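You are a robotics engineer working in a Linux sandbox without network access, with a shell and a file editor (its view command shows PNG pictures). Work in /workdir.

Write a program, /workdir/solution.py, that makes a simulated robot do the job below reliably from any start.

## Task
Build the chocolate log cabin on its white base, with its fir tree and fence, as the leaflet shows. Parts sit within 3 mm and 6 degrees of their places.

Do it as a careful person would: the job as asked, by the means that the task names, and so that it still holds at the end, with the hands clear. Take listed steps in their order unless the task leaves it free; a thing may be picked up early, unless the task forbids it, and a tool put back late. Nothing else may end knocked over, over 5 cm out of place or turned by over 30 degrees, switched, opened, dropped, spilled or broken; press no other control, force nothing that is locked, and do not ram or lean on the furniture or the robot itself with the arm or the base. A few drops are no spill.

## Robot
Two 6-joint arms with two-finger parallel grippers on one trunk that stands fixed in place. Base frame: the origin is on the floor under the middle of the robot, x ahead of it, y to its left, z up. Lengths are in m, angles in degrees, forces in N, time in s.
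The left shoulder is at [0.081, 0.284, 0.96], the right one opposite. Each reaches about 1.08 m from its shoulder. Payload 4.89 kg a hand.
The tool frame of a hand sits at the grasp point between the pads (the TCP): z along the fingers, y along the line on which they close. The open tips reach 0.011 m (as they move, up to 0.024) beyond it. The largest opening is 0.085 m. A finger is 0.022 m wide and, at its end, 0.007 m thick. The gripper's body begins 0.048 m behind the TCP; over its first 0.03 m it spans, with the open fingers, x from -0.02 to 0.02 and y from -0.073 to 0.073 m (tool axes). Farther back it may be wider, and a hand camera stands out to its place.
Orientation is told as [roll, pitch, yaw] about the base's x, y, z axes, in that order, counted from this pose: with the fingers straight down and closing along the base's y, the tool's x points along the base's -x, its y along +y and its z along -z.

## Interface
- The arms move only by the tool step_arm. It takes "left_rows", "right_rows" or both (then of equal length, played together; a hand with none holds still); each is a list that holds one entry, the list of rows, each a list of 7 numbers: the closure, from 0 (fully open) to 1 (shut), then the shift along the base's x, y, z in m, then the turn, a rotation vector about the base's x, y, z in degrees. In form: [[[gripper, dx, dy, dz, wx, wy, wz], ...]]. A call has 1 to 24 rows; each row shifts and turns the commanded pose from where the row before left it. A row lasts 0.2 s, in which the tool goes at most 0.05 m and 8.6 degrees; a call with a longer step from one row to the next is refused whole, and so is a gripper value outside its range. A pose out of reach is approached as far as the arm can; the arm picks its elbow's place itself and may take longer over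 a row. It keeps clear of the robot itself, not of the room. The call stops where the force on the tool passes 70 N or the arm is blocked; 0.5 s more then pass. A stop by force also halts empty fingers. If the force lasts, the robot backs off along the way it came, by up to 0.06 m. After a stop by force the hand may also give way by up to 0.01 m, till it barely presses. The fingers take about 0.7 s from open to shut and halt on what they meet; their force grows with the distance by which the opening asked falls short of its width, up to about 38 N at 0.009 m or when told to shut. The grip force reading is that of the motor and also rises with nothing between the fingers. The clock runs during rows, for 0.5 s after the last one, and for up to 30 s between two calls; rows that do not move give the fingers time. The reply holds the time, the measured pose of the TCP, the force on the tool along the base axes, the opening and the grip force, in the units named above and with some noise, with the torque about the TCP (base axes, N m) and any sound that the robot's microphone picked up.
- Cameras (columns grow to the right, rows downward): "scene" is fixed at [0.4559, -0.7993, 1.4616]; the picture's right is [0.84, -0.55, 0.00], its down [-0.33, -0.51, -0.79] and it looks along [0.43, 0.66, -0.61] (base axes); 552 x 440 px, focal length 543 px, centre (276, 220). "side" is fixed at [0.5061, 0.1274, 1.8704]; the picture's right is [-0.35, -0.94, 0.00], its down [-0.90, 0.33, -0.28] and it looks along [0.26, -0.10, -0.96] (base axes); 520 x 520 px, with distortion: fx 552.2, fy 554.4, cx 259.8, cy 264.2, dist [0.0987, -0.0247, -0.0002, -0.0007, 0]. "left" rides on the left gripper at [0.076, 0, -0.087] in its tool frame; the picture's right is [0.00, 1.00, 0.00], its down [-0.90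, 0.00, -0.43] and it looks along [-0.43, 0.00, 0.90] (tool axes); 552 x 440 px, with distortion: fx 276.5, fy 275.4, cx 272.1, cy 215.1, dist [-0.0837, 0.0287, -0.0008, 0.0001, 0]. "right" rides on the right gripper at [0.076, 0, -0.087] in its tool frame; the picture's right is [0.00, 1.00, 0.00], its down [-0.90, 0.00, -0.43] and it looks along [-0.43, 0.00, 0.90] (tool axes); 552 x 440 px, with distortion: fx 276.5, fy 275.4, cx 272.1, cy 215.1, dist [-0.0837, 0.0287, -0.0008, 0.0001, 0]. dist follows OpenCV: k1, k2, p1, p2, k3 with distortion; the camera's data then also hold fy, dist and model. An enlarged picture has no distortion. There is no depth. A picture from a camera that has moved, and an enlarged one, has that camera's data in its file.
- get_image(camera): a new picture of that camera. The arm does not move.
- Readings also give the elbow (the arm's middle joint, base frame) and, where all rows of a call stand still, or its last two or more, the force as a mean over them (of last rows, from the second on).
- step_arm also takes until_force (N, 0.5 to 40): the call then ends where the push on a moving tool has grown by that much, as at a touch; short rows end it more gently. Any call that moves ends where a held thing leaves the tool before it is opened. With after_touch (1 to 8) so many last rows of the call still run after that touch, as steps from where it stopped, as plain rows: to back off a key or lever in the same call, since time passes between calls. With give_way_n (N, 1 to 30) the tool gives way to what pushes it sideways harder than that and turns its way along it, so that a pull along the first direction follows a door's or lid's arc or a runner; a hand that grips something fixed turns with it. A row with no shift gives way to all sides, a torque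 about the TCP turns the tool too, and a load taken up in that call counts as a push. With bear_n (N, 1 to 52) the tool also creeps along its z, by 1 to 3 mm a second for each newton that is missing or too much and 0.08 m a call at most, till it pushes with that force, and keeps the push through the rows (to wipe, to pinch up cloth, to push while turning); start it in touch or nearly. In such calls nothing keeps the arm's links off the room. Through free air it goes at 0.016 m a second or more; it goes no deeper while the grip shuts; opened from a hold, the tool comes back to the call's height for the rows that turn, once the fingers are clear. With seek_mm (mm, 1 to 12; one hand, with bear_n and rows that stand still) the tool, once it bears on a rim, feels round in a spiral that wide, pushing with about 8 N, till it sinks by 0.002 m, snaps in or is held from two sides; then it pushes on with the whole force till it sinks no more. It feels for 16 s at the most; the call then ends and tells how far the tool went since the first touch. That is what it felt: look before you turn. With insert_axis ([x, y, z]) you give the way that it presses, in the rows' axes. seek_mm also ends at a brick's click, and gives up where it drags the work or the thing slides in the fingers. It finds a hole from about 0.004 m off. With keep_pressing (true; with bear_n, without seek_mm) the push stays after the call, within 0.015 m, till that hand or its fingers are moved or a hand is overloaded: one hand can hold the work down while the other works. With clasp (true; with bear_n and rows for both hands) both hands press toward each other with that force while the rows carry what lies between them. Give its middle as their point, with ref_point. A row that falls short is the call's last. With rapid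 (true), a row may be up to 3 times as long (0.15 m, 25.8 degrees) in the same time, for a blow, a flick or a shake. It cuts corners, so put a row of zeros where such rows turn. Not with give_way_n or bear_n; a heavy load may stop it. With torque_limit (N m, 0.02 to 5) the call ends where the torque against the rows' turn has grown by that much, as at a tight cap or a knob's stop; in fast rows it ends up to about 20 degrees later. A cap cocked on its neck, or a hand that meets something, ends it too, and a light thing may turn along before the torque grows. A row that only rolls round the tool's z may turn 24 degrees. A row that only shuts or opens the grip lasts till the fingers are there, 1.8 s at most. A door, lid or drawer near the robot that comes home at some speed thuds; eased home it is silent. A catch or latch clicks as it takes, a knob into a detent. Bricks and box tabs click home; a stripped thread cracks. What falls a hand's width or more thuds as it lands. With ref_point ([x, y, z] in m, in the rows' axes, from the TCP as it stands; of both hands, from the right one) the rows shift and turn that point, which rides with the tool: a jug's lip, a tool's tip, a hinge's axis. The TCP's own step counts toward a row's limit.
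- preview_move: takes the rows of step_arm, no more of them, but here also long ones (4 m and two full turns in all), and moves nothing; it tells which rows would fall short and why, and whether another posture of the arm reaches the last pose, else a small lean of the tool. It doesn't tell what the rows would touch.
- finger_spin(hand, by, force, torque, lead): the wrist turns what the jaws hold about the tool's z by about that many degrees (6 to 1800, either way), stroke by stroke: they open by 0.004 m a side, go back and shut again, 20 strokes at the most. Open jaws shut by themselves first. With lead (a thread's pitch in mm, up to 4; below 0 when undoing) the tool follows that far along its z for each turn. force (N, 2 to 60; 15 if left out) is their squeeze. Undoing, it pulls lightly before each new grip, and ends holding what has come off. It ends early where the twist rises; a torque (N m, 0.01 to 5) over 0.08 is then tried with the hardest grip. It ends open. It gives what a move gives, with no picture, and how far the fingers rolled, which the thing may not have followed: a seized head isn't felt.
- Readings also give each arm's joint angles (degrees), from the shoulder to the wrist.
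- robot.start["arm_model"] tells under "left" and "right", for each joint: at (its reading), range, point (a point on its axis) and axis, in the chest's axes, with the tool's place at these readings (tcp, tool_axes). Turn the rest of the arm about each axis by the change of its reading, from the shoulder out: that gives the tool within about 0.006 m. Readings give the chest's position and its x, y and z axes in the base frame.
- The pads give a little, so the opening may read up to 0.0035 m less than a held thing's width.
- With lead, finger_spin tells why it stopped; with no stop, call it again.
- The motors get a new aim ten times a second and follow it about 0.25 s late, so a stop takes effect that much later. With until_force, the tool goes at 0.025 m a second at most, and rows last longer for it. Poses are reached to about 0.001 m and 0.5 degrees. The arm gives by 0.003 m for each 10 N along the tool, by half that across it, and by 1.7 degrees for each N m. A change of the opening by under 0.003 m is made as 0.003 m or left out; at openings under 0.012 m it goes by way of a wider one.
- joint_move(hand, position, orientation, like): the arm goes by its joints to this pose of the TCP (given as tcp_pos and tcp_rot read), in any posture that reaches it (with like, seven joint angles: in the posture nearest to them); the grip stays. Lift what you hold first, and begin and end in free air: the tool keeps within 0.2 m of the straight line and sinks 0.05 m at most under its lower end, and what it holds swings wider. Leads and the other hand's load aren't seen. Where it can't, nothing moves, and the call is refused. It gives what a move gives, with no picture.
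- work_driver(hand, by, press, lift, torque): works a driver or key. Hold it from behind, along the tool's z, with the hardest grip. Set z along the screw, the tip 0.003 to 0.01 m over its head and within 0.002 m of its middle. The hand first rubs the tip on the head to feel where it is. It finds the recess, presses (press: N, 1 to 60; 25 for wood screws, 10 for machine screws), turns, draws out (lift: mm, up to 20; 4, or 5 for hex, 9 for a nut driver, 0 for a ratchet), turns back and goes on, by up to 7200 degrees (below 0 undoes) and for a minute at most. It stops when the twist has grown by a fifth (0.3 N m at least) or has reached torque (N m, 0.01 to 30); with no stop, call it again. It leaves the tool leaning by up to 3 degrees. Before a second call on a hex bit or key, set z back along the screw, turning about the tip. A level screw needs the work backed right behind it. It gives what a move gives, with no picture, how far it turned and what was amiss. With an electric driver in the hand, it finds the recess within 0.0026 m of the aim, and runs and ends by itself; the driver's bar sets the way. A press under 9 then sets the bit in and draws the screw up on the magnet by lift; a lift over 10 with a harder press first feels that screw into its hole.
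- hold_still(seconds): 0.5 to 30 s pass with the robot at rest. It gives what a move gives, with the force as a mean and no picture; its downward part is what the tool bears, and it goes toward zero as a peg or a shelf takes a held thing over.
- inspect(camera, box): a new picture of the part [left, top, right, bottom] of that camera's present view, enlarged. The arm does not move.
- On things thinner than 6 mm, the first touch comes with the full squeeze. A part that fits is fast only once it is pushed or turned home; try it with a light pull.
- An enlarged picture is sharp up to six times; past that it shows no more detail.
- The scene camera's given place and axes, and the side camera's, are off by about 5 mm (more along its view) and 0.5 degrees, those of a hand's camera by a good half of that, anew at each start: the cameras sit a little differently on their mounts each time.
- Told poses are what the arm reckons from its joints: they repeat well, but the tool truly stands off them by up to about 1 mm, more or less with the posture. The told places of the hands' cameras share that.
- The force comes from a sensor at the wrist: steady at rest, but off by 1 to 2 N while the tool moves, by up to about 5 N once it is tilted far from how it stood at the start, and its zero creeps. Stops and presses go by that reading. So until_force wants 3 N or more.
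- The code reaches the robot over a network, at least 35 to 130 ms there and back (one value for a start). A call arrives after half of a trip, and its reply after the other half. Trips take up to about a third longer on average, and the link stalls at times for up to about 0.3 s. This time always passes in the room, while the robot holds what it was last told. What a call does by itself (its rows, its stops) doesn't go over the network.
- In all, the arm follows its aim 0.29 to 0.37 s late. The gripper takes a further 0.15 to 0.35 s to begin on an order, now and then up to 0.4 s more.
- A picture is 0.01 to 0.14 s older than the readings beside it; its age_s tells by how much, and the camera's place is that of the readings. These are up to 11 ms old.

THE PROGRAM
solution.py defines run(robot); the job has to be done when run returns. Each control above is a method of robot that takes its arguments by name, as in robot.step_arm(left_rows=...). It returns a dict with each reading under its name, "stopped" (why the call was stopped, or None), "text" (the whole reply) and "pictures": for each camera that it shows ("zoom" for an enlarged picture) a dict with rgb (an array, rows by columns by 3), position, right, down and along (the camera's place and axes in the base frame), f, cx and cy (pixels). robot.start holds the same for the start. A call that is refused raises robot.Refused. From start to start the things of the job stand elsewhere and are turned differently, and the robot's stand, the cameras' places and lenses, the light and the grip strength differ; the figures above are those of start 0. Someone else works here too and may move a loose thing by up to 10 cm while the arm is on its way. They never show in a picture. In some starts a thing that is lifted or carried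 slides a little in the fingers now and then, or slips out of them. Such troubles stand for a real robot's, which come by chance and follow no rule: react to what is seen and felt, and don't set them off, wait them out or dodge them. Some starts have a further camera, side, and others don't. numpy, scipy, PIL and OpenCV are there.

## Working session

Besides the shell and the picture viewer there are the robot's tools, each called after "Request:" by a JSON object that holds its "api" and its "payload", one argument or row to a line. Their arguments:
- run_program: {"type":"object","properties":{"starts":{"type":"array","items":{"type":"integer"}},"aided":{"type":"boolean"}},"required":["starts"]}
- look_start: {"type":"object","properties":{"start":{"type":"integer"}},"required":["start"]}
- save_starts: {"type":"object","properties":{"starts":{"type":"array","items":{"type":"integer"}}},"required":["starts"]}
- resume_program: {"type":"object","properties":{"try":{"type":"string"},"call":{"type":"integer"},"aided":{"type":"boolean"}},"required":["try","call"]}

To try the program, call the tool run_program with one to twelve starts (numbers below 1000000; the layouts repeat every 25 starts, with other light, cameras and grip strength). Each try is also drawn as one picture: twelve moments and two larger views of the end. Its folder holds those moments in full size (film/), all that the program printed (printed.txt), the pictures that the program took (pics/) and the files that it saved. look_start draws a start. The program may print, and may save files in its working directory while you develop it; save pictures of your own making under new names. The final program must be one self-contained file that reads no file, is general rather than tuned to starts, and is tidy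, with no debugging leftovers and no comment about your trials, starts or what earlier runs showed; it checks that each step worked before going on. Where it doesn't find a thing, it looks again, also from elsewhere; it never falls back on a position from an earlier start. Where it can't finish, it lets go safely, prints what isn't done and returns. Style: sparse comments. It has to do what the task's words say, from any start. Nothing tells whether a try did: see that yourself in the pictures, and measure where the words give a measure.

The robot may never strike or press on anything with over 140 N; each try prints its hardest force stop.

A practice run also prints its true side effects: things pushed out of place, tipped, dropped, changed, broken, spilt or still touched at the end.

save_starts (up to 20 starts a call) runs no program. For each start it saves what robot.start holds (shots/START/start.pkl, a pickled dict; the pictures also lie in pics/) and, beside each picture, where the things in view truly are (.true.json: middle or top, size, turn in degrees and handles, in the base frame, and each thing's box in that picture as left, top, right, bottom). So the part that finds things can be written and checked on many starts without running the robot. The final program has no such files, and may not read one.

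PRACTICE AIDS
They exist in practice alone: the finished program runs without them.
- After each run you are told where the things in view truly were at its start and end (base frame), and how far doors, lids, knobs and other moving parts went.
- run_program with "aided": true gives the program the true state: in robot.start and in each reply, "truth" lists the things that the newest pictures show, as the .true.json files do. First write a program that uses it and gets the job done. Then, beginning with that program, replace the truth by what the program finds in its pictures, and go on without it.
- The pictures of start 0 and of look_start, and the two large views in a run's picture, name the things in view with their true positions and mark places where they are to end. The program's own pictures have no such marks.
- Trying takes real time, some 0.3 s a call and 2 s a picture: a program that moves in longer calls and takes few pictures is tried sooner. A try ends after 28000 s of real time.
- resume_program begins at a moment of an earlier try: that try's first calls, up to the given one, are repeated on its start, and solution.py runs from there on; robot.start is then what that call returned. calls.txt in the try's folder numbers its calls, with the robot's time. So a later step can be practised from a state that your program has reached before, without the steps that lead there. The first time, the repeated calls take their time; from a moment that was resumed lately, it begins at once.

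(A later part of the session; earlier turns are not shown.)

Request:
{"api": "resume_program", "payload": {
  "try": "025_start74",
  "call": 529
}}

```text
start 74: the program ran to its end; ended at 889 s after 1 calls; force stops 0; side effects: cabin fir tip broken; cabin fir tip is still touched; picture: runs/027_start74/film.png
truly, at the start (base frame, m): showpiece base middle [0.753, 0.004, 0.76], turned -84.0 degrees; long chocolate log middle [0.641, 0.233, 0.749], turned -96.0 degrees; long chocolate log middle [0.693, 0.257, 0.749], turned -101.0 degrees; short chocolate log middle [0.921, 0.439, 0.749], turned 171.0 degrees; short chocolate log middle [0.728, 0.396, 0.749], turned -102.0 degrees; long chocolate log middle [0.762, 0.252, 0.749], turned -79.0 degrees; long chocolate log middle [0.981, 0.123, 0.749], turned 106.0 degrees; short chocolate log middle [0.775, 0.397, 0.749], turned -89.0 degrees; short chocolate log middle [0.832, 0.342, 0.749], turned -115.0 degrees; long chocolate log middle [0.803, 0.546, 0.749], turned 10.0 degrees; long chocolate log middle [0.904, 0.002, 0.749], turned 96.0 degrees; chocolate gable middle [0.893, 0.305, 0.763], turned -96.0 degrees; chocolate gable middle [1.043, 0.4, 0.763], turned -164.0 degrees; chocolate roof middle [0.722, -0.28, 0.772], turned 82.0 degrees; chocolate chimney middle [0.987, -0.169, 0.753], turned 6.0 degrees; chocolate door piece middle [0.835, -0.263, 0.773], turned -88.0 degrees
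truly, at the end (base frame, m): showpiece base middle [0.753, 0.004, 0.76], turned -84.0 degrees; long chocolate log middle [0.797, 0.041, 0.779], turned -84.0 degrees; long chocolate log middle [0.798, 0.041, 0.797], turned -84.0 degrees; short chocolate log middle [0.771, -0.007, 0.806], turned -174.0 degrees; short chocolate log middle [0.77, -0.007, 0.788], turned -174.0 degrees; long chocolate log middle [0.733, 0.035, 0.779], turned -84.0 degrees; long chocolate log middle [0.798, 0.041, 0.815], turned 96.0 degrees; short chocolate log middle [0.761, 0.083, 0.788], turned -174.0 degrees; short chocolate log middle [0.761, 0.083, 0.806], turned -174.0 degrees; long chocolate log middle [0.734, 0.034, 0.797], turned -84.0 degrees; long chocolate log middle [0.734, 0.035, 0.815], turned 96.0 degrees; chocolate gable middle [0.761, 0.083, 0.838], turned -174.0 degrees; chocolate gable middle [0.77, -0.008, 0.838], turned -174.0 degrees; chocolate roof middle [0.766, 0.037, 0.857], turned -84.0 degrees; chocolate chimney middle [0.769, 0.001, 0.891], turned 96.0 degrees; chocolate door piece middle [0.719, 0.033, 0.786], turned -82.0 degrees
```

```bash
cd /workdir && sed -n '512,550p' runs/025_start74/calls.txt | cut -c1-200; cat src/d_arm.py
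```

```text
512 857.8 s inspect
513 861.2 s step_arm
514 861.2 s inspect
515 862.2 s step_arm
516 863.0 s step_arm
517 865.7 s step_arm
518 866.7 s step_arm
519 868.1 s step_arm
520 868.2 s inspect
521 870.6 s step_arm
522 873.9 s step_arm
523 873.9 s inspect
524 876.4 s step_arm
525 876.4 s inspect
526 882.1 s step_arm
527 884.8 s step_arm
528 884.8 s inspect
529 886.0 s step_arm
530 891.1 s step_arm
531 894.9 s step_arm
532 896.4 s step_arm
533 897.4 s step_arm
534 898.9 s step_arm
535 901.3 s step_arm
536 904.0 s step_arm
537 909.5 s step_arm
538 911.4 s step_arm
539 911.4 s inspect
540 911.5 s inspect
541 913.2 s step_arm
542 914.1 s step_arm
543 914.9 s step_arm
544 915.8 s step_arm
545 920.2 s step_arm
546 921.6 s step_arm
547 923.3 s step_arm
548 923.3 s inspect
549 923.4 s inspect
550 928.0 s step_arm
# ---------------------------------------------------------------- the arms

FULL_OPENING = 85.4
STRETCH, SIDESTEP, WRIST, TOOL, LINK_RADIUS = 0.816, 0.134, 0.1, 0.242, 0.06
ELBOW_ROOM = 0.21
PARKED_ARM = Shape([box((-150, 60), (-90, 90), (-30, 400))], step=25)


def tip_reach(opening):
    """How far the finger tips reach beyond the TCP at an opening (mm)."""
    return np.sqrt(57 ** 2 - (opening / 2 - 5.7) ** 2) - 33


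@functools.cache
def gripper_shape(opening):
    a, t = opening / 2, tip_reach(opening)
    knuckle = [(53, -62 - 0.25 * opening), (66 + 0.06 * opening, -67 - 0.25 * opening)]
    finger = [
        box((-11, 11), (a, a + 7), (t - 38, t)),
        box((-8, 8), (a + 6, a + 13.5), (t - 42, t - 6)),
        bar([(a + 1, t - 38), (a + 13, t - 38), (a + 31, t - 44), (a + 34, t - 58), (a + 1, t - 58)], (-14, 14)),
        bar([(a + 34, t - 49), (a + 20, t - 56)] + knuckle, (-14, 14)),
        bar([(0.8 * a + 2, t - 54), (0.8 * a + 16, t - 54), (7, -84), (21, -84)], (-20, 20)),
    ]
    body = [
        bar(mirrored([(22, -49), (42, -80), (42, -100)]), (-20, 20)),
        bar(mirrored(knuckle + [(40, -100)]), (-14, 14)),
        [(43 * np.cos(k * 45 * DEG), 43 * np.sin(k * 45 * DEG), z) for k in range(8) for z in (-98, -190)],
        box((-57, -30), (-22, 22), (-120, -79)),
    ]
    camera = plate([(60, -92), (90, -77), (101, -101), (71, -115), (36, -127), (36, -115)], 44)
    solids = finger + [np.array(s) * [1, -1, 1] for s in finger] + body
    return Shape(solids + [camera], step=4), Shape(solids, step=50)


def pad_shape(opening):
    """The finger pads as their own camera sees them."""
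    a, t = opening / 2, tip_reach(opening) - 0.3
    corner = [(5.5 + 5.5 * np.cos(k), t - 5.5 + 5.5 * np.sin(k)) for k in np.linspace(0, np.pi / 2, 9)]
    outline = mirrored([(11, t - 37)] + corner)
    solids = [[(x, side * y, z) for x, z in outline for y in (a, a + 6.45)] for side in (-1, 1)]
    x, z = corner[3]
    return Shape(solids, [((x, side * a, z), (x, side * (a + 6.45), z)) for side in (-1, 1)], step=1)


class Kinematics:
    """A posture is: azimuth, reach and height of the forearm's end, wrist pitch, wrist swing, spin."""

    def __init__(self, shoulder, side):
        self.shoulder, self.side = np.array(shoulder), side
        self.home = shift(*self.shoulder + [0.46, 0, 0.09]) @ DOWN
        self.keep_out = Thing(PARKED_ARM, shift(*self.home[:3, 3] * [1, -1, 1]))
        self.leeway = abs(self.shoulder[1]) + ELBOW_ROOM

    def posture(self, T):
        (xx, xy, xz), (yx, yy, yz), (zx, zy, zz) = np.moveaxis(T[..., :3, :3], (-1, -2), (0, 1))
        x, y, z = np.moveaxis(T[..., :3, 3] - TOOL * T[..., :3, 2] - self.shoulder, -1, 0)
        azimuth = np.arctan2(y, x) - np.arcsin(self.side * SIDESTEP / np.maximum(np.hypot(x, y), SIDESTEP))
        c, s = np.cos(azimuth), np.sin(azimuth)
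        pitch, swing = np.arctan2(c * zx + s * zy, -zz), np.arcsin(np.clip(c * zy - s * zx, -1, 1))
        level, steep = np.cos(pitch), np.sin(pitch)
        spin = np.arctan2(level * (c * yx + s * yy) + steep * yz, -level * (c * xx + s * xy) - steep * xz)
        return np.array([azimuth, c * x + s * y - WRIST * level, z - WRIST * steep, pitch, swing, spin])

    def spare_reach(self, T):
        """How much further the arm could stretch at these poses; negative where it can't take them."""
        _, out, up, pitch, swing, spin = self.posture(T)
        fine = (out > 0.28) & (abs(pitch) < 95 * DEG) & (abs(swing) < 66 * DEG)
        spare = np.minimum(STRETCH - np.hypot(out, up), (172 - abs(spin) / DEG) * 2 * MM)
        return np.where(fine, spare, -1)

    def joints(self, q):
        """The TCP's pose, and points along the forearm and the wrist."""
        plane = shift(*self.shoulder) @ turn("z", q[0] / DEG)
        first = np.array([q[1], 0, q[2]])
        second = first + [0, self.side * SIDESTEP, 0]
        wrist = shift(*second) @ turn("y", -q[3] / DEG) @ shift(WRIST)
        tool = wrist @ turn("x", q[4] / DEG) @ DOWN @ turn("z", q[5] / DEG) @ shift(z=TOOL)
        links = [np.linspace(first / 2, first, 9), np.linspace(first, second, 4), np.linspace(second, wrist[:3, 3], 3)]
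        return plane @ tool, apply(plane, np.vstack(links))

    def body(self, T, opening):
        """The hand, the wrist and the forearm at a pose, as things to keep clear of."""
        links, cube = self.joints(self.posture(T))[1], np.array(box(*[span(0, 2 * LINK_RADIUS)] * 3))
        solids = [np.vstack([links[i] + cube, links[j] + cube]) / MM for i, j in ((0, 8), (9, 12), (13, 15))]
        return [Thing(Shape(solids, step=40), np.eye(4)), Thing(gripper_shape(round(opening))[0], T)]

    def between(self, A, B):
        """Poses on the way by the joints from A to B, about a row apart."""
        q, r = self.posture(A), self.posture(B)
        poses = [self.joints(p)[0] for p in np.linspace(q, r, 9)]
        rows = 8 * np.max([np.divide(gap(*pair), (0.043, 7.6)) for pair in itertools.pairwise(poses)])
        return [self.joints(p)[0] for p in np.linspace(q, r, int(rows) + 2)[1:]]

    def drawn_in(self, T):
        """The pose, drawn toward the shoulder as far as the reach demands."""
        inward = unit((self.shoulder - T[:3, 3]) * [1, 1, 0])
        for _ in range(60):
            if np.hypot(*self.posture(T)[1:3]) < STRETCH - 2 * MM:
                break
            T = shift(*inward * 2 * MM) @ T
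        return T

    def column(self, T, height):
        """Poses from T up to a height above it, as straight as the reach allows."""
        steps = np.linspace(0, height, int(np.ceil(height / 0.03)) + 1)[1:]
        return [T] + [self.drawn_in(raised(T, step)) for step in steps]


def row(A, B):
    return np.r_[B[:3, 3] - A[:3, 3], twist(B @ inv(A))[3:] / DEG]


class Arm(Kinematics):
    def __init__(self, robot, name):
        start = robot.start
        shoulder = np.add(start["chest position"], start["arm_model"][name]["point"][0])
        super().__init__(shoulder, 1 if name == "right" else -1)
        self.robot, self.name = robot, name
        self.read(start)
        self.aim, self.closure = self.pose, 0.0
        self.leeway = max(self.leeway, abs(self.joints(self.posture(self.pose))[1][:, 1]).max() + LINK_RADIUS + 0.02)
        self.mount, self.mount_readings = np.eye(4), []
        self.lens = start["pictures"][name]
        self.note_mount(self.lens)
        self.load, self.load_width = None, 0.0

    def read(self, reply):
        R = Rotation.from_euler("xyz", reply[self.name + "_tcp_rot"], degrees=True).as_matrix()
        self.pose = frame(R, reply[self.name + "_tcp_pos"]) @ DOWN
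        self.opening = reply[self.name + "_gripper_width"] / MM
        self.force = np.array(reply[self.name + "_ft_force"])
        self.grip_force = reply[self.name + "_grasp_force"]

    def note_mount(self, picture):
        self.mount_readings.append(twist(inv(self.pose) @ camera_pose(picture)))
        self.told_mount = motion(np.mean(self.mount_readings, axis=0))

    @property
    def camera(self):
        return self.told_mount @ self.mount

    @property
    def hand(self):
        return Thing(gripper_shape(round(self.opening))[1], self.pose)

    @property
    def parked(self):
        return gap(self.aim, self.home)[0] < 0.01

    @property
    def held(self):
        return Thing(self.load.kind, self.pose @ self.load.pose)

    @property
    def sag(self):
        """How far the load could slide down and still hang in the fingers."""
        if not self.load:
            return 0.0
        points = apply(self.load.pose, self.load.kind.outline)
        top = points[abs(points[:, 0]) < 0.012, 2].min(initial=1)
        return float(np.clip((tip_reach(self.load_width) - 10) * MM - top, 0, 0.03))

    def facing(self, T, distance):
        """The pose, fingers down in the axes of T, in which the camera sees T's origin clear of the fingers."""
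        return T @ DOWN @ shift(*-apply(self.camera, distance * unit(np.array([0, -0.22, 1]))))

    def step(self, rows, **options):
        rows = [[self.closure, *map(float, numbers)] for numbers in rows]
        reply = self.robot.step_arm(**{self.name + "_rows": [rows]}, **options)
        self.read(reply)
        return reply["stopped"]

    def open_to(self, opening):
        self.closure = float(np.clip(1 - opening / FULL_OPENING, 0, 1))
        for _ in range(3):
            before = self.opening
            self.step(np.zeros((2, 6)))
            if abs(self.opening - opening) < 1.5 or abs(self.opening - before) < 0.3:
                break

    def pinches(self, width):
        """Whether something of about this width keeps the fingers apart."""
        if abs(self.opening - width) > 3 or self.grip_force < 4:
            self.step(np.zeros((3, 6)))
        return abs(self.opening - width) < 3

    def keeps_hold(self):
        """Whether the load is still between the fingers, which close in on it if it has slid to a thinner place."""
        if not self.pinches(self.load_width):
            if self.opening < self.load_width:
                self.open_to(0)
            self.load_width = self.opening
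        return self.opening > 3

    def follow(self, poses, pace=0.045, **options):
        """Moves through the poses by at most `pace` a row; False if that ended early."""
        path = [self.aim]
        for T in poses:
            origin, v = path[-1], twist(inv(path[-1]) @ T)
            n = int(max(np.linalg.norm(v[:3]) / pace, np.linalg.norm(v[3:]) / min(8 * DEG, 6 * pace))) + 1
            path += [origin @ motion(v * k / n) for k in range(1, n + 1)]
        for first in range(0, len(path) - 1, 24):
            part = path[first:first + 25]
            stopped = self.step([row(A, B) for A, B in itertools.pairwise(part)], **options)
            far, angle = gap(part[-1], self.pose)
            if stopped or far > 4 * MM or angle > 2.5:
                self.aim = self.pose
                return False
            self.aim = part[-1]
            if not options:
                self.aim = self.aim @ motion(0.25 * twist(inv(self.aim) @ self.pose))
        return True

    def settle(self, T, within=0.3 * MM):
        """Goes to a pose and corrects for the friction in the joints."""
        if np.dot(gap(T, self.aim), (1 / MM, 1)) > 2:
            self.follow([T], pace=0.005, until_force=6)
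        for _ in range(3):
            far, angle = gap(T, self.pose)
            if max(far, angle * MM) < within or far > 4 * MM or angle > 3:
                break
            self.step([0.8 * row(self.pose, T)])
        self.aim = self.pose
        return gap(T, self.pose)[0] < 1.5 * MM

    def picture(self, points, bare=False):
        """An enlarged view of the points from where the hand is; unless `bare`, the load counts as in the way."""
        q = apply(inv(self.pose @ self.camera), points)
        pixels = q[:, :2] / np.maximum(q[:, 2:], 0.02) * self.lens["f"] + [self.lens["cx"], self.lens["cy"]]
        size = np.array(self.lens["rgb"].shape[1::-1])
        low, high = np.clip(pixels.min(0), 0, size), np.clip(pixels.max(0), 0, size)
        half = size / 2 * np.clip(((high - low) / size).max(), 0.2, 1)
        middle = np.clip((low + high) / 2, half, size - half)
        window = [int(round(v)) for v in (*(middle - half), *(middle + half))]
        picture = self.robot.inspect(camera=self.name, box=window)["pictures"]["zoom"]
        self.note_mount(picture)
        self.pose = camera_pose(picture) @ inv(self.told_mount)
        return View(picture, self.mount, [self.hand, self.held] if self.load and not bare else [self.hand])

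    def calibrate(self, base_views, base, finger_views):
        """Finds how the camera truly sits on the hand. Returns the base's pose, or None if the views disagree."""
        def sighting(view, fit, doubt):
            spread = np.linalg.inv(fit.info) + np.diag((doubt * UNITS) ** 2)
            return inv(view.pose) @ fit.pose, np.linalg.cholesky(np.linalg.inv(spread)).T

        fits = [(v, best_fit([v], BASE, scattered(base, 8), (8, 8, 8, 1, 1, 3), 8 * MM)) for v in base_views]
        trace("base scores", np.array([f.score for _, f in fits]))
        sightings = [(v.told, None, *sighting(v, fit, np.repeat([0.3, 0.05], 3))) for v, fit in fits if fit.score > 0.4]
        count = len(sightings)
        if count < 4:
            return None
        for view, tool, opening in finger_views:
            fit = Fit([view], pad_shape(opening), tool, (3, 3, 3, 0.4, 0.4, 0.4), 6 * MM)
            trace("finger score", fit.score)
            if fit.score > 0.35:
                sightings.append((view.told, tool, *sighting(view, fit, np.repeat([0.25, 0.4], 3))))

        def misses(x):
            mount, moved = motion(x[:6] * UNITS), base @ motion(x[6:] * UNITS)
            level = np.r_[x[:6] / np.repeat([3, 0.4], 3), moved[2, :2] / (0.03 * DEG), (moved[2, 3] - TABLE) / MM]
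            return np.concatenate([weight @ twist(inv(moved if T is None else T) @ told @ mount @ seen)
                                   for told, T, seen, weight in sightings] + [level])

        result = least_squares(misses, np.zeros(12), loss="soft_l1", f_scale=2)
        trace("calibration", self.name, result.x, "\n", result.fun[:-9].reshape(-1, 6))
        if abs(result.fun[:6 * count]).max() > 7:
            return None
        self.mount = motion(result.x[:6] * UNITS)
        return base @ motion(result.x[6:] * UNITS)
```

```bash
cd /workdir && cat src/b_parts.py; grep -H -A6 -E "MOVE .*(tree|fence).* (48|34|4[0-9]|3[0-9]|[5-8][0-9])(\.[0-9]*)?$" runs/*/trace.txt | grep -E "MOVE|shut" | cut -c1-230
```

```text
# ---------------------------------------------------------------- the kit (mm)

SLAB, SILL, COURSE, SOCKET, TRUNK, RACK_TOP, RACK_FLOOR = 25.0, 29.7, 9.0, 7.0, 13.5, 18.0, 6.0
CABIN, HALF_LONG, HALF_SHORT, PEG = (-32.0, 16.0), 45.0, 32.0, 36.0
LOG_SIDE = [(8.9, 3.1), (7.6, 6.4), (3.5, 8.9)]


def at(x=0.0, y=0.0, z=0.0, yaw=0.0):
    return shift(x * MM, y * MM, z * MM) @ turn("z", yaw)


def notched(notch, section):
    end = notch + 19.3
    stretches = (-end, -notch - 10), (10 - notch, notch - 10), (notch + 10, end)
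    return ([bar(section, ends) for ends in stretches]
            + [box(span(x, 20), span(0, 17.8), span(0, 9)) for x in (-notch, notch)])


def log_solids(notch):
    return notched(notch, mirrored(LOG_SIDE + [(y, -z) for y, z in LOG_SIDE]))


def gable_solids():
    beam = notched(HALF_SHORT, mirrored([(8.5, 4.5)] + [(y, -z) for y, z in LOG_SIDE]))
    return beam + [plate(mirrored([(46.1, 4.5), (46.1, 8.9), (0, 37)]), 11.85)]


def roof_solids():
    ends = span(0, 132)
    slopes = [bar([(y, 0), (y, 5.9), (0, 41.7), (0, 35.5)], ends) for y in (-57.9, 57.9)]
    ridge = bar(mirrored([(8, 36), (8, 50.7), (5.2, 53.5)]), ends)
    peg = box(span(PEG, 11), span(0, 11), (52, 62.6)) + box(span(PEG, 8.1), span(0, 8.1), [64.6])
    return slopes + [ridge, peg]


def tenon(half, foot):
    return [(half - 1.2, foot), (half, foot + 1.2)]


def fence_solids():
    post = mirrored(tenon(4.9, 0) + [(4.9, 37.4)])
    return ([plate([(x + middle, z) for x, z in post], 7.85) for middle in (-24, 24)]
            + [box(span(0, 71.4), span(0, 5.7), z) for z in ((13.8, 20.3), (26.7, 33.3))])


def tree_solids(slot_on_top):
    tiers = [[(4.5, 0), (30, 0), (15, 22), (4.5, 22)], [(4.5, 22), (24, 22), (10, 42), (4.5, 42)],
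             [(4.5, 42), (17, 42), (5.8, 62), (4.5, 59 if slot_on_top else 62)]]
    outlines = [[(side * x, z) for x, z in tier] for tier in tiers for side in (-1, 1)]
    if slot_on_top:
        outlines += [mirrored([(4.5, 0), (4.5, 31)]), mirrored(tenon(15, -TRUNK) + [(15, 0)])]
    else:
        outlines += [mirrored([(4.5, 31), (4.5, 62)]), mirrored([(5.8, 62), (0, 76)])]
    return [plate(outline, 7.85) for outline in outlines]


def sill_solids():
    return [apply(at(CABIN[0] + x, CABIN[1], SILL, 90), np.array(solid) * MM) / MM
            for x in (-HALF_LONG, HALF_LONG) for solid in log_solids(HALF_SHORT)]


def base_shape():
    solids = [box(span(0, 259.7), span(0, 179.6), (0, 8.4)), box(span(0, 232), span(0, 152), (1, SLAB))]
    sockets = (-32, -31, 31.4), (76, 34, 31.4), (42, -52, 11.4), (90, -52, 11.4)
    return Shape(solids + sill_solids(), [e for x, y, n in sockets for e in rim(span(x, n), span(y, 9.4), SLAB)])


def trim_shape():
    """The dark pieces of the base."""
    return Shape([box(span(x, 14), span(0, 180), (0, 8.4)) for x in (-123, 123)]
                 + [box(span(0, 260), span(y, 14), (0, 8.4)) for y in (-83, 83)] + sill_solids(), step=50)


def rack_shape():
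    slots = (0, 0, 33), (95, 0, 61), (10, 51.2, 33), (105, 51.2, 63)
    marks = [e for x, y, n in slots for e in rim(span(x, n), span(y, 10.2), RACK_TOP)]
    return Shape([box((-32.4, 155), (-19, 70), (0, RACK_TOP))], marks)


class Kind(Shape):
    """A kind of part. Each of the `grips` gives axes along whose y it can be pinched, and its width there;
    `entry` is the height over its seat at which it meets its neighbours; from `glide` it slides home by itself."""

    def __init__(self, name, solids, grips, entry, glide=0, turns=2, reversible=False, white_ridge=0, **options):
        super().__init__(solids, **options)
        self.name, self.grips, self.entry, self.glide = name, grips, entry * MM, glide * MM
        self.symmetries = [turn("x", over) @ turn("z", 360 * k / turns)
                           for over in (0, 180)[:1 + reversible] for k in range(turns)]
        cloud = np.array(box(*np.linspace(self.low, self.high, 30).T))
        cloud = cloud[self.distance(cloud) < 0.01 * MM]
        self.centre = cloud.mean(0)
        dark = cloud[(self.distance(cloud) < -MM) & (abs(cloud[:, 1]) >= white_ridge * MM)]
        dark = np.random.default_rng(0).permutation(dark)[:60]
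        self.dark_points = dark[np.argsort(np.linalg.norm(dark - self.centre, axis=1))]
        self.outline = np.vstack([self.outline, [solid.mean(0) for solid in self.solids]])

    def rests(self):
        """The distinct ways to lie steadily on the level z = 0, the upright one first."""
        rests = []
        for plane in sorted(ConvexHull(self.corners).equations, key=lambda plane: plane[2]):
            if any(T[2, :3] @ S[:3, :3] @ plane[:3] < -0.999 for T in rests for S in self.symmetries):
                continue
            T = frame(Rotation.align_vectors([-UP], [plane[:3]])[0].as_matrix(), -plane[3] * UP)
            corners, centre = apply(T, self.corners), apply(T, self.centre)
            foot = ConvexHull(corners[corners[:, 2] < 0.05 * MM, :2])
            if -(foot.equations @ [*centre[:2], 1]).max() > 0.1 * centre[2]:
                rests.append(T)
        return rests

    def period(self, T):
        """The least turn about the vertical that leaves the part looking the same."""
        return 360 / sum(T[2, :3] @ S[:3, :3] @ T[2, :3] > 0.999 for S in self.symmetries)

    def doubles(self, T):
        """The poses that are hard to tell from this one at a distance."""
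        if self is CHIMNEY:
            return [T @ turn("x", 90), T @ turn("y", 90)]
        return [T @ turn("x", roll) for roll in range(30, 180, 30) if self.grips is LOG_GRIPS]

    def miss(self, T, place):
        """Distance and angle from a place, whichever way round the part is."""
        return min((gap(T @ shift(*self.middle), place @ S @ shift(*self.middle)) for S in self.symmetries),
                   key=lambda miss: miss[1])


ACROSS, ENDWISE, UPRIGHT = np.eye(4), turn("z", 90), turn("x", 90)
Grip = collections.namedtuple("Grip", "axes width on_corners", defaults=[False])
LOG_GRIPS = [Grip(turn("x", roll), 18.8 if roll % 90 else 17.8) for roll in (0, 21.5, 58.6, 90, -58.6, -21.5)]
ROOF_GRIPS = [Grip(ACROSS, 16)] + [Grip(at(z=6.3) @ turn("x", roll), 5.2) for roll in (-58.4, 58.4)]
TREE_GRIPS = [Grip(ACROSS, 7.85), Grip(ENDWISE, 48, True), Grip(ENDWISE, 34, True)]
FENCE_GRIPS = [Grip(ACROSS, 5.7), Grip(ENDWISE, 71.4), Grip(at(z=4.85) @ UPRIGHT, 19.5)]

BASE, TRIM, RACK = base_shape(), trim_shape(), rack_shape()
LEAFLET = Shape([plate([(0, 0), (0, 3), (154, 269), (190, 0)], 424)], step=8)
LONG_LOG = Kind("long log", log_solids(HALF_LONG), LOG_GRIPS, 9, reversible=True)
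SHORT_LOG = Kind("short log", log_solids(HALF_SHORT), LOG_GRIPS, 9, reversible=True)
GABLE = Kind("gable", gable_solids(), [Grip(ACROSS, 17.8), Grip(ACROSS, 11.85), Grip(UPRIGHT, 45.9, True)], 9)
DOOR = Kind("door", [plate(mirrored(tenon(15, 0) + [(15, 43.3), (11.9, 50.8), (4.8, 54.9)]), 7.85)],
            [Grip(ENDWISE, 30), Grip(ACROSS, 7.85)], SOCKET, step=1.5)
ROOF = Kind("roof", roof_solids(), ROOF_GRIPS, 5, turns=1, white_ridge=14)
ROOF_PEG = Shape(roof_solids()[-1:], step=1)
CHIMNEY = Kind("chimney", [box(span(0, 21), span(0, 21), span(0, 26))], [Grip(ACROSS, 21), Grip(ENDWISE, 21)], 11.5,
               turns=4, reversible=True, marks=[e for z in (-13, 13) for e in rim((-7, 7), (-7, 7), z)], step=1.5)
LOWER_TREE = Kind("lower tree half", tree_solids(True), TREE_GRIPS + [Grip(ENDWISE, 30)], SOCKET, step=2)
UPPER_TREE = Kind("upper tree half", tree_solids(False), TREE_GRIPS, 62, glide=16, step=2)
FENCE = Kind("fence", fence_solids(), FENCE_GRIPS, SOCKET, step=2)
IN_RACK = {DOOR: at(0, 0, RACK_FLOOR), FENCE: at(95, 0, RACK_FLOOR),
           LOWER_TREE: at(10, 51.2, RACK_FLOOR + TRUNK), UPPER_TREE: at(105, 51.2, RACK_FLOOR)}


def leaflet_steps():
    """Each part in the leaflet's order, with its pose on the base."""
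    steps = []
    for course, kind in enumerate([LONG_LOG, SHORT_LOG] * 2 + [LONG_LOG, GABLE], 1):
        for side in (-1, 1):
            place = at(0, side * HALF_SHORT) if kind is LONG_LOG else at(side * HALF_LONG, yaw=90)
            steps.append((kind, at(*CABIN, SILL + course * COURSE) @ place))
    roof, tree = at(*CABIN, SILL + 6 * COURSE + 0.8), at(76, 34, SLAB - SOCKET + TRUNK)
    return steps + [(DOOR, at(-32, -31, SLAB - SOCKET)), (ROOF, roof), (CHIMNEY, roof @ at(PEG, 0, 66.5)),
                    (LOWER_TREE, tree), (UPPER_TREE, tree @ turn("z", 90)), (FENCE, at(66, -52, SLAB - SOCKET))]


STEPS = leaflet_steps()
runs/015_start11/trace.txt:[581 1005s p174] MOVE upper tree half right 43.15 0 0.0 [ 946.61 -247.4   743.92] to [ 908.18 -466.89  743.84] [0. 0. 1.] 54.0 34.0
runs/015_start11/trace.txt-[589 1045s p176]   shut -0.4 20.6 [1.2 0.1 1.6] [ 0.07 -0.   -0.03 -0.    0.2   0.  ]
runs/015_start11/trace.txt:[622 1103s p187] MOVE upper tree half right 56.13 0 0.0 [ 946.21 -461.39  754.96] to [817.41  30.03 865.32] [-0.47  0.78  0.41] 51.74 34.0
runs/015_start11/trace.txt-[629 1146s p189]   shut -0.7 20.4 [-0.1  0.1  0.8] [-0.13 -0.    0.15 -0.   -0.08 -0.  ]
runs/015_start3/trace.txt:[627 1089s p190] MOVE upper tree half right 45.24 0 0.0 [ 909.99 -578.99  744.27] to [ 920.23 -402.63  743.72] [0. 0. 1.] 54.0 34.0
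runs/015_start3/trace.txt-[636 1131s p192]   shut -0.4 18.5 [-2.4  1.2 -0.1] [ 0.05 -0.   -0.71  0.    0.02 -0.  ]
runs/015_start3/trace.txt:[669 1190s p203] MOVE upper tree half right 54.21 0 0.0 [ 955.86 -414.59  754.22] to [756.17  28.38 867.56] [-0.48  0.8   0.36] 42.54 48.0
runs/015_start3/trace.txt-[678 1234s p205]   shut -0.7 18.9 [0.  0.8 2.5] [ 0.06  0.   -0.67  0.    0.04  0.  ]
runs/015_start3/trace.txt:[744 1362s p223] MOVE fence right 40.94 0 0.0 [ 826.   -338.87  743.97] to [ 771.38 -106.82  758.5 ] [0. 0. 1.] 36.0 71.4
runs/015_start3/trace.txt-[752 1385s p225]   shut -0.6 21.3 [-4.   1.4 -3.1] [ 0.52  0.    0.23 -0.   -0.   -0.  ]
runs/021_start44/trace.txt:[477 765s p149] MOVE upper tree half right 48.58 0 0.0 [ 661.5  -351.7   744.31] to [747.08  89.11 859.23] [-0.19  0.81  0.55] 35.63 34.0
runs/021_start44/trace.txt-[485 792s p151]   shut -0.8 21.3 [0.3 0.9 1.3] [ 0.11 -0.   -0.59 -0.    0.37 -0.  ]
runs/025_start74/trace.txt:[509 843s p161] MOVE upper tree half right 50.17 0 0.0 [ 836.7  -188.23  742.81] to [ 756.21 -142.1   854.57] [-0.21  0.69  0.69] 46.46 34.0
runs/025_start74/trace.txt-[518 867s p163]   shut -2.7 18.5 [-0.6 -0.2 -0.5] [-0.11 -0.   -0.91  0.    0.15  0.  ]
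```

```bash
cd /workdir && cat src/f_plan.py
```

```text
# ---------------------------------------------------------------- grasps and moves

PAD_WIDTH, PAD_LENGTH = 22.0, 37.0
PICK_GAP, RELEASE_GAP, SQUEEZE = 12.0, 8.0, 7.0
LEAST_ROOM, GOOD_ROOM = 1.3 * MM, 4 * MM
HOVER, BACK_OFF = 0.06, 0.08
SKEWS = -55, -44, -33, -22, -11, 11, 22, 33, 44, 55


class Grasps:
    """Every way to pinch a kind of part: the TCP's pose on it, the width, the spot pinched and a cost."""

    def __init__(self, kind):
        found = []
        ticks, step = np.arange(-round(kind.radius / MM) - 8, kind.radius / MM + 8), kind.radius / MM / 15
        for axes, width, on_corners in kind.grips:
            origin = shift(*kind.middle) @ axes
            sheet = dots(ticks, ticks, 0)[:, [0, 2, 1]]
            inside = [kind.distance(apply(origin @ at(y=side * y), sheet)) < 0.01 * MM
                      for y in (width / 2 - (2.5 if on_corners else 0.3), width / 2 + 0.7) for side in (-1, 1)]
            face, bulge = sheet[inside[0] & inside[1]], sheet[inside[2] | inside[3]]
            for pitch in range(0, 360, 9):
                tool = turn("y", pitch) @ DOWN
                tips, spots, costs = self.patches(face @ tool[:3, ::2] / MM, bulge @ tool[:3, ::2] / MM, step)
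                spots = apply(origin @ tool, np.insert(spots, 1, 0, axis=1) * MM)
                costs += (np.linalg.norm((spots - kind.centre)[:, :2], axis=1) / (12 * MM)) ** 2 + 10 * on_corners
                for spin in (0, 180):
                    poses = np.tile(origin @ tool @ turn("z", spin), (len(tips), 1, 1))
                    poses[:, :3, 3] = apply(origin @ tool, np.insert(tips - [0, tip_reach(width)], 1, 0, axis=1) * MM)
                    widths, ways, shaky = (np.full(len(tips), n) for n in (float(width), len(found), on_corners))
                    found.append((poses, widths, spots, costs.astype(np.float32), ways, shaky))
        self.poses, self.widths, self.spots, self.costs, self.ways, self.shaky = map(np.concatenate, zip(*found))

    @staticmethod
    def patches(face, bulge, step):
        """Places of the pad's tip on a face (mm, across and along the finger), the patches' middles and costs."""
        across, along = np.arange(-15, 16) * step, np.arange(face[:, 1].min(), face[:, 1].max() + 16, 1.25)

        def covered(points, margin, weights=1.0):
            wide = abs(points[:, 0] - across[:, None]) < PAD_WIDTH / 2 + margin
            long = abs(along[:, None] - PAD_LENGTH / 2 - points[:, 1]) < PAD_LENGTH / 2 + margin
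            return ((wide * weights) @ long.T).ravel()

        area = covered(face, 0) + 1e-9
        tips = np.array(list(itertools.product(across, along)))
        spots = np.column_stack([covered(face, 0, w) / area for w in face.T])
        spread = np.sqrt(np.maximum(covered(face, 0, (face ** 2).sum(1)) / area - (spots ** 2).sum(1), 1e-3))
        aside, depth = abs(tips - spots).T
        costs = 40 / spread + 300 / area + 12 / (1 + np.clip(np.minimum(PAD_WIDTH / 2 - aside, depth), 0, None))
        keep = (area > 15) & (depth < 16) & (covered(bulge, 2) == 0)
        return tips[keep], spots[keep], costs[keep]


grasps_of = functools.cache(Grasps)


@dataclasses.dataclass
class Move:
    """One carry: a part, the grasp on it and where it goes.

    `skew` is how far the shutting fingers turn it, `early` how far above its goal they let go.
    With `then`, the goal is in the air, where the other hand takes the part over for that carry.
    """
    arm: Kinematics
    part: Thing
    grasp: int
    skew: float
    goal: np.ndarray
    cost: float
    early: float = 0.0
    then: "Move" = None


def pick_opening(width, skew):
    return min((width + 36 * abs(np.sin(skew * DEG))) / np.cos(skew * DEG) + PICK_GAP, FULL_OPENING)


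class Holds:
    """The grasps by which an arm can take a part from a pose, or leave it there."""

    def __init__(self, scene, arm, part, pose, taking, skew=0, early=0.0, among=None):
        self.scene, self.arm, self.part, self.taking, self.skew, self.early = scene, arm, part, taking, skew, early
        self.pose = raised(pose, early)
        self.grasps = grasps_of(part.kind)
        which = np.flatnonzero(self.grasps.poses[:, :3, 2] @ pose[2, :3] < -0.55) if among is None else among
        self.costs = np.full_like(self.grasps.costs, np.inf)
        floor = Thing(part.kind, pose).bottom
        lift = TRUNK * MM if taking else part.kind.entry - early
        self.costs[which] = (strain(arm, self.tools(which), lift, self.grasps.widths[which], floor)
                             + abs(skew) / 2 + early / (1.5 * MM))
        if not taking and part.kind in IN_RACK and lean(pose) < 10:
            self.costs[self.grasps.shaky] = np.inf
        self.crowdings = {}

    def tools(self, which):
        tools, spots = self.pose @ self.grasps.poses[which], apply(self.pose, self.grasps.spots[which])
        tools[..., :3, 3] -= spots
        tools = turn("z", self.skew) @ tools
        tools[..., :3, 3] += spots
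        return tools

    def distances(self, k):
        """How near the hand and the part come to things on their way down and up."""
        scene, arm, kind, T, width = self.scene, self.arm, self.part.kind, self.tools(k), self.grasps.widths[k]
        opening = pick_opening(width, self.skew) if self.taking else width + RELEASE_GAP
        itself, others = Thing(kind, self.pose), scene.things(self.part)
        spot = apply(self.pose, self.grasps.spots[k])
        yield scene.room(arm, T, opening, GOOD_ROOM, self.part, [itself])
        yield scene.room(arm, T, width, GOOD_ROOM, self.part)
        for share in np.linspace(0, 1, abs(self.skew) // 8 + 1)[1:]:
            yield Thing(kind, swivel(self.pose, spot, share * self.skew)).clearance(others, GOOD_ROOM)
        for height in 0.012, 0.025, 0.045, 0.07, 0.1:
            above = arm.drawn_in(raised(T, height))
            yield scene.room(arm, above, opening, GOOD_ROOM, self.part, [itself])
            if gap(above, raised(T, height))[0] > MM / 2:
                yield Thing(kind, above @ inv(self.grasps.poses[k])).clearance(others, GOOD_ROOM)

    def crowding(self, k):
        """A cost for the least of those distances; infinite if it is too small."""
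        if k not in self.crowdings:
            for room in itertools.accumulate(self.distances(k), min):
                if room < LEAST_ROOM:
                    break
            self.crowdings[k] = np.inf if room < LEAST_ROOM else 0.6 * ((GOOD_ROOM - room) / MM) ** 2
        return self.crowdings[k]

    def sifted(self, costs, also=()):
        """The grasps by rising cost, less those that plainly put a finger into something."""
        order, middle = ranked(costs), apply(self.pose, self.part.kind.middle)
        near = [t for t in self.scene.things(self.part) if np.linalg.norm(t.middle - middle) < t.kind.radius + 0.08]
        for first in range(0, len(order), 500):
            which = order[first:first + 500]
            tools = self.tools(which)
            points = np.array([finger_points(width) for width in self.grasps.widths[which]])
            for kind, pose in [*also, *near]:
                local = inv(pose) @ tools
                local = points @ local[:, :3, :3].transpose(0, 2, 1) + local[:, None, :3, 3]
                hits = ((local > kind.low - MM) & (local < kind.high + MM)).all(2)
                hits[hits] = kind.distance(local[hits]) < MM
                which, tools, points = (column[~hits.any(1)] for column in (which, tools, points))
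            yield from which

    def assorted(self):
        """The best grasp that has room for each way of turning the hand, and their costs."""
        costs, chosen = self.costs + self.grasps.costs, []
        for way in np.unique(self.grasps.ways[costs < np.inf]):
            tried = itertools.islice(self.sifted(np.where(self.grasps.ways == way, costs, np.inf)), 150)
            chosen += itertools.islice((k for k in tried if self.crowding(k) < np.inf), 1)
        return [(costs[k] + self.crowding(k), k) for k in chosen]


@functools.cache
def finger_points(width):
    a, t = width / 2 + RELEASE_GAP / 2, tip_reach(width)
    half = (box((-11, -4, 4, 11), [width / 2], [t]) + box((-11, 11), [a + 7], (t, t - 12, t - 24))
            + box((-14, 0, 14), [a + 31], [t - 44]) + box((-14, 14), [a + 7], [t - 38]))
    return np.vstack([half, np.multiply(half, [1, -1, 1])]) * MM


def strain(arm, tools, lift, widths, floor):
    """A cost for poses of the TCP: infinite where the arm can't lift a part from there or a finger passes below it."""
    spare = np.minimum(arm.spare_reach(tools), arm.spare_reach(raised(tools, lift + 8 * MM))) / MM
    sideways, rolled, down = np.moveaxis(tools[..., 2, :3], -1, 0)
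    sag = (4 + (PAD_WIDTH / 2 - 4) * abs(sideways) + ((widths + PICK_GAP) / 2 + 7) * abs(rolled)
           - (tip_reach(widths) - 4) * down)
    tilt = np.arccos(np.clip(-down, -1, 1)) / DEG
    cost = (tilt / 25) ** 2 + 40 * abs(rolled) + 12 / np.maximum(spare, 1)
    return np.where((spare > 3) & (tilt < 57) & (tools[..., 2, 3] - sag * MM > floor + LEAST_ROOM), cost, np.inf)


def ranked(costs):
    finite = np.flatnonzero(costs < np.inf)
    return finite[np.argsort(costs[finite])]


def best_move(takes, leaves):
    """The cheapest carry from one of the first holds to one of the second, or None."""
    best, bound = None, np.inf
    pairs = [(t.grasps.costs + t.costs + l.costs, t, l) for t in takes for l in leaves if t.arm is l.arm]
    for costs, take, leave in sorted(pairs, key=lambda pair: pair[0].min()):
        for k in itertools.islice(leave.sifted(np.where(costs < bound, costs, np.inf)), 2500):
            if costs[k] > bound - 0.3:
                break
            cost = costs[k] + leave.crowding(k)
            if cost < bound and cost + take.crowding(k) < bound:
                bound = cost + take.crowding(k)
                best = Move(take.arm, take.part, k, take.skew, raised(leave.pose, -leave.early), bound, leave.early)
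    return best


def bare_spots(scene, part):
    """Spots of the table where a part could wait, with costs."""
    spots = np.array(box(*(np.arange(*ends, 0.025) for ends in zip(*WORK_AREA)), [scene.table]))
    room = np.min([kind.distance(apply(inv(T), spots + 5 * MM * UP)) for kind, T in scene.things(part)], axis=0)
    room = np.minimum(room, scene.inland(spots) + 0.01)
    return spots[room > 0.028], 0.25 / np.minimum(room[room > 0.028], 0.09)


def slots(scene, kind):
    """The part's pose in the rack, if it has one."""
    return [scene.fixtures[RACK].pose @ IN_RACK[kind]] if kind in IN_RACK and RACK in scene.fixtures else []


def steady_rests(part):
    """The ways a part may be left on the table: as it lies, or upright unless it needs the rack for that."""
    kind = part.kind
    return [rest for rest in kind.rests if (lean(rest) > 80 or kind not in IN_RACK)
            and max(rest[2, 2], abs(rest[2, :3] @ part.pose[2, :3])) > 0.97]


def best_detour(scene, firsts, seconds):
    """The carry by one of the first grasps to the resting place that best suits one of the second ones.

    Both are lists of (cost, holds, grasp).
    """
    part = firsts[0][1].part
    kind, grasps = part.kind, grasps_of(part.kind)
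    spots, costs = bare_spots(scene, part)
    symmetries = kind.symmetries if lean(part.pose) > 10 or part.pose[2, 2] < 0 else kind.symmetries[:1]
    turns = [turn("z", yaw) @ rest @ S for rest in steady_rests(part) for S in symmetries for yaw in range(0, 360, 20)]
    propped = [T @ S for T in slots(scene, kind) for S in kind.symmetries if part.upright]
    poses = np.array(propped + [shift(*spot) @ T for spot in spots for T in turns]).reshape(-1, 4, 4)
    costs = np.r_[np.full(len(propped), 3), np.repeat(costs, len(turns))] + 11 * (1 - abs(poses[:, 2, 2]))
    legs = [np.array([cost + strain(holds.arm, poses @ grasps.poses[k], TRUNK * MM, grasps.widths[k], scene.table)
                      for cost, holds, k in options]) for options in (firsts, seconds)]
    costs += legs[0].min(0) / 2 + legs[1].min(0)
    for n in ranked(costs)[:3000]:
        waiting = Thing(kind, poses[n])
        others = scene.things(part, scene.fixtures[RACK]) if n < len(propped) else scene.things(part)
        if waiting.clearance(others, 0.02) < 0.016 or scene.inland(waiting.bounds(0)).min() < -0.01:
            continue
        found = [next(((holds, k) for _, holds, k in (options[j] for j in ranked(leg[:, n])[:4])
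                       if Holds(scene, holds.arm, part, poses[n], True, among=[k]).crowding(k) < np.inf), None)
                 for options, leg in zip((firsts, seconds), legs)]
        if all(found):
            return Move(found[0][0].arm, part, found[0][1], found[0][0].skew, poses[n], costs[n])
    return None


def options(holds, count):
    """The cheapest grasps of the holds, no two alike."""
    best = {}
    for option in sorted(((cost, h, k) for h in holds for cost, k in h.assorted()), key=lambda option: option[0]):
        _, h, k = option
        best.setdefault((h.arm, h.part, h.grasps.ways[k]), option)
    return list(best.values())[:count]


def leaving(scene, arms, part, goals, glide=0.0):
    return [Holds(scene, arm, part, goal @ S, False, early=early)
            for arm in arms for goal in goals for S in part.kind.symmetries for early in {0, glide / 2, glide}]


def carry_toward(scene, arms, parts, leaves, detour_cost=99):
    """The first of one or two carries that bring one of the parts to where it is to be left, or None."""
    takes = [Holds(scene, arm, part, part.pose, True) for arm in arms for part in parts]
    direct = best_move(takes, leaves)
    if direct and direct.cost < takes[0].grasps.costs.min() + detour_cost:
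        return direct
    seconds = options(leaves, 30 if all(lean(part.pose) < 10 for part in parts) else 150)
    if not seconds or direct and direct.cost < seconds[0][0] + detour_cost:
        return direct
    takes += [Holds(scene, t.arm, t.part, t.pose, True, skew) for t in takes for skew in SKEWS
              if t.part.clearance(scene.things(t.part), 3 * MM) > 2 * MM]
    firsts = options(sorted(takes, key=lambda t: (t.costs + t.grasps.costs).min())[:8], 30)
    for part in dict.fromkeys(take.part for _, take, _ in firsts):
        detour = best_detour(scene, [first for first in firsts if first[1].part is part], seconds)
        if detour:
            return detour
    return direct


def open_places(scene, kind, rest):
    """Roomy places between the arms where a part could rest this way."""
    spots, costs = bare_spots(scene, None)
    waiting = (Thing(kind, shift(*spots[n]) @ turn("z", yaw) @ rest)
               for n in ranked(costs + 8 * np.linalg.norm(spots - [0.6, 0, TABLE], axis=1))
               for yaw in np.arange(0, kind.period(rest), 45))
    places = (t.pose for t in waiting
              if t.clearance(scene.things(), 0.02) > 0.016 and t.clearance([scene.base], 1) > 0.055)
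    return list(itertools.islice(places, round(kind.period(rest) / 45)))


def into_the_open(scene, arms, part, rest):
    return carry_toward(scene, arms, [part], leaving(scene, arms, part, open_places(scene, part.kind, rest)))


def stages(scene):
    """Points in the air between the arms, the lowest and the farthest from the table's edge first."""
    levels = scene.table + np.array([0.14, 0.2, 0.26])
    points = np.array(box(np.arange(0.62, 0.87, 0.06), np.arange(-0.18, 0.25, 0.06), levels))
    return points[ranked(points[:, 2] + 0.15 * abs(points[:, 1]) - 1.5 * np.minimum(scene.inland(points), 0.08))]


def meeting(scene, arms, kind, grasps):
    """A pose of a part in the air at which the arms, each from its own side, can both take their grasps on it."""
    turns = np.array([frame(R, -R @ kind.middle) for R in Rotation.random(4000, 0).as_matrix()])
    costs = sum((turns @ G)[:, :3, 2] @ [-0.2, -0.7 * arm.side, 0.7] for arm, G in zip(arms, grasps))
    turns = turns[ranked(costs)[:300]]
    for point in stages(scene):
        poses = shift(*point) @ turns
        stands = [(arm, poses @ G @ shift(z=-back)) for arm, G in zip(arms, grasps) for back in (0, BACK_OFF)]
        for n in np.flatnonzero(np.min([arm.spare_reach(T) for arm, T in stands], axis=0) > 0.02)[:8]:
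            if (Thing(kind, poses[n]).clearance(scene.things(), 0.05) > 0.04
                    and all(scene.roomy(arm, T[n]) for arm, T in stands)):
                return poses[n]
    return None


def by_both_hands(scene, arms, part, leaves):
    """The carry by which one hand brings a part up to the other, which can leave it by one of the holds; or None."""
    kind, grasps, pairs = part.kind, grasps_of(part.kind), []

    def hands(k, T=np.eye(4)):
        return [Thing(gripper_shape(round(opening))[0], T @ grasps.poses[k])
                for opening in (grasps.widths[k], pick_opening(grasps.widths[k], 0))]

    for cost, take, k in options([Holds(scene, arm, part, part.pose, True) for arm in arms], 24):
        apart = np.arccos(np.clip(grasps.poses[:, :3, 2] @ grasps.poses[k, :3, 2], -1, 1)) / DEG
        seconds = [(leave.costs + grasps.costs + ((apart - 95) / 15) ** 2, leave)
                   for leave in leaves if leave.arm is not take.arm]
        for costs, leave in sorted(seconds, key=lambda second: second[0].min())[:4]:
            fitting = (j for j in itertools.islice(leave.sifted(costs, hands(k, leave.pose)), 150)
                       if all(hand.clearance(hands(k), 0.01) > GOOD_ROOM for hand in hands(j))
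                       and leave.crowding(j) < np.inf)
            pairs += [(cost + costs[j] + leave.crowding(j), take, k, leave, j) for j in itertools.islice(fitting, 1)]
    for cost, take, k, leave, j in sorted(pairs, key=lambda pair: pair[0]):
        pose = meeting(scene, (take.arm, leave.arm), kind, grasps.poses[[k, j]])
        if pose is not None:
            then = Move(leave.arm, part, j, 0, raised(leave.pose, -leave.early), cost, leave.early)
            return Move(take.arm, part, k, 0, pose, cost, then=then)
    return None


def righting(scene, arms, part, leaves):
    """The next carry that brings a fallen part nearer to being left by one of the holds, or None."""
    kind, takes = part.kind, [Holds(scene, arm, part, part.pose, True) for arm in arms]
    upright = slots(scene, kind) if kind in IN_RACK else open_places(scene, kind, kind.rests[0])
    upright = leaving(scene, arms, part, upright)
    lying = max(kind.rests, key=lambda rest: max(rest[2] @ S @ [*part.pose[2, :3], 0] for S in kind.symmetries))
    return (best_move(takes, leaves) or best_move(takes, upright)
            or by_both_hands(scene, arms, part, upright + leaves * (kind in IN_RACK))
            or carry_toward(scene, arms, [part], leaves) or carry_toward(scene, arms, [part], upright)
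            or into_the_open(scene, arms, part, lying))


def plan(scene, arms, parts, place, detour_cost):
    """The next carry that brings one of the parts toward the place, or None."""
    leaves = leaving(scene, arms, parts[0], [place], parts[0].kind.glide)
    upright = [part for part in parts if part.upright]
    return (upright and carry_toward(scene, arms, upright, leaves, detour_cost)
            or next(filter(None, (righting(scene, arms, part, leaves) for part in parts if not part.upright)), None))


def best_drag(scene, arms, part):
    """How shut fingers that bear on a part can draw it into the open: the arm, its pose and the way; or None."""
    kind, others, centre = part.kind, scene.things(part), apply(part.pose, part.kind.centre)
    tight = min(part.clearance(others, MM), 0) - 1.5 * MM

    def outlook(way):
        rooms = [Thing(kind, shift(*way * share) @ part.pose).clearance(others, 0.02) for share in (0.15, 0.3, 0.6, 1)]
        far = np.linalg.norm((centre + way)[:2] - [0.75, 0])
        inland = min(scene.inland(part.bounds(0) + way).min(), 0)
        return 0.2 * far - rooms[-1] - inland if min(rooms) > tight else np.inf

    def bearing(T):
        stages = (raised(T, height) for height in np.arange(kind.radius + 0.03, -0.01, -MM))
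        return next((T for T in stages if Thing(gripper_shape(0)[0], T).clearance([part], MM) < MM), None)

    ways = [turn("z", yaw)[:3, 0] * length for yaw in range(0, 360, 20) for length in (0.03, 0.05)]
    ways = [ways[n] for n in ranked(np.array([outlook(way) for way in ways]))[:8]]
    arms = sorted(arms, key=lambda arm: arm.side * centre[1])
    for tilt, arm, yaw in itertools.product((0, 25, 45), arms, (0, 90, 45, -45)):
        slant = turn("z", heading(centre - arm.shoulder)) @ turn("y", -tilt) @ turn("z", yaw)
        tool = bearing(shift(*centre) @ slant @ DOWN @ at(z=-tip_reach(0)))
        for way in ways if tool is not None else []:
            sink = (tool @ at(z=tip_reach(0)))[2, 3] - part.bottom - 0.012 * (1 + np.sin(tilt * DEG))
            poses = [raised(shift(*way * share) @ tool, height)
                     for share in (0, 0.3, 0.6, 1) for height in (0.02, 0, -share * max(sink, 0))]
            if all(arm.spare_reach(T) > 5 * MM and scene.room(arm, T, 0, GOOD_ROOM, part) > 2 * MM for T in poses):
                return arm, tool, way
    return None


def showing(scene, arm, viewer):
    """A pose in which an arm holds its load before bare table, and two poses from which the other looks at it."""
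    def clutter(load, eye):
        rays = np.vstack([load.bounds(0.015), apply(load.pose, load.kind.dark_points[::5])]) - eye
        behind = eye + rays * (scene.table - eye[2]) / rays[:, 2:]
        hidden = [kind.hides(apply(inv(P), eye), apply(inv(P), behind)) for kind, P in scene.dark_things()]
        return np.any(hidden, axis=0).mean()

    found = []
    for point in stages(scene):
        T = shift(*point) @ DOWN
        load = Thing(arm.load.kind, T @ arm.load.pose)
        poses = [viewer.facing(shift(*point - 0.03 * UP) @ turn("z", yaw) @ turn("x", 55 * viewer.side), 0.34)
                 for yaw in (-28, 28)]
        if (load.clearance(scene.things(), 0.06) > 0.05 and scene.roomy(arm, T)
                and all(scene.roomy(viewer, V) for V in poses)):
            found.append((sum(clutter(load, (V @ viewer.camera)[:3, 3]) for V in poses) + len(found) / 100, T, poses))
    return min(found, key=lambda entry: entry[0], default=(0, None, []))[1:]


def can_finish(scene, arms, way):
    """Whether, with the base shifted this way, each place is in reach of an arm that could bring its part there."""
    future = Scene()
    future.table, future.ground = scene.table, scene.ground
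    future.fixtures = {**scene.fixtures, BASE: Thing(BASE, shift(*way) @ scene.base.pose)}
    for step, (kind, _) in enumerate(STEPS):
        part = Thing(kind, future.place(step))
        bearers = [nearest_arm(arms, T[:3, 3]) for T in slots(scene, kind)] or arms
        leaves = (Holds(future, arm, part, part.pose @ S, False, early=kind.glide)
                  for arm in bearers for S in kind.symmetries)
        if not any(best_move([holds], [holds]) for holds in leaves):
            return False
        future.built[step] = part
    return True


def ways_nearer(scene, arms, fixture, lengths):
    """Shifts of a fixture toward the arm that works at the rack, each with the parts that would have to make way."""
    toward = nearest_arm(arms, scene.fixtures.get(RACK, fixture).middle).shoulder - fixture.middle
    others = [t for t in scene.things(fixture) if t.clearance([fixture], 0.01) > MM]
    for length, yaw in itertools.product(lengths, (0, -20, 20, -40, 40)):
        way = turn("z", heading(toward) + yaw)[:3, 0] * length
        stages = [Thing(fixture.kind, shift(*way * k / 4) @ fixture.pose) for k in range(1, 5)]
        blockers = [t for t in others if t.clearance(stages, 0.01) < 6 * MM]
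        if all(t in scene.loose and t.kind not in IN_RACK for t in blockers):
            yield way, blockers


def nearest_arm(arms, spot):
    return min(arms, key=lambda arm: np.linalg.norm(spot - arm.shoulder))
```

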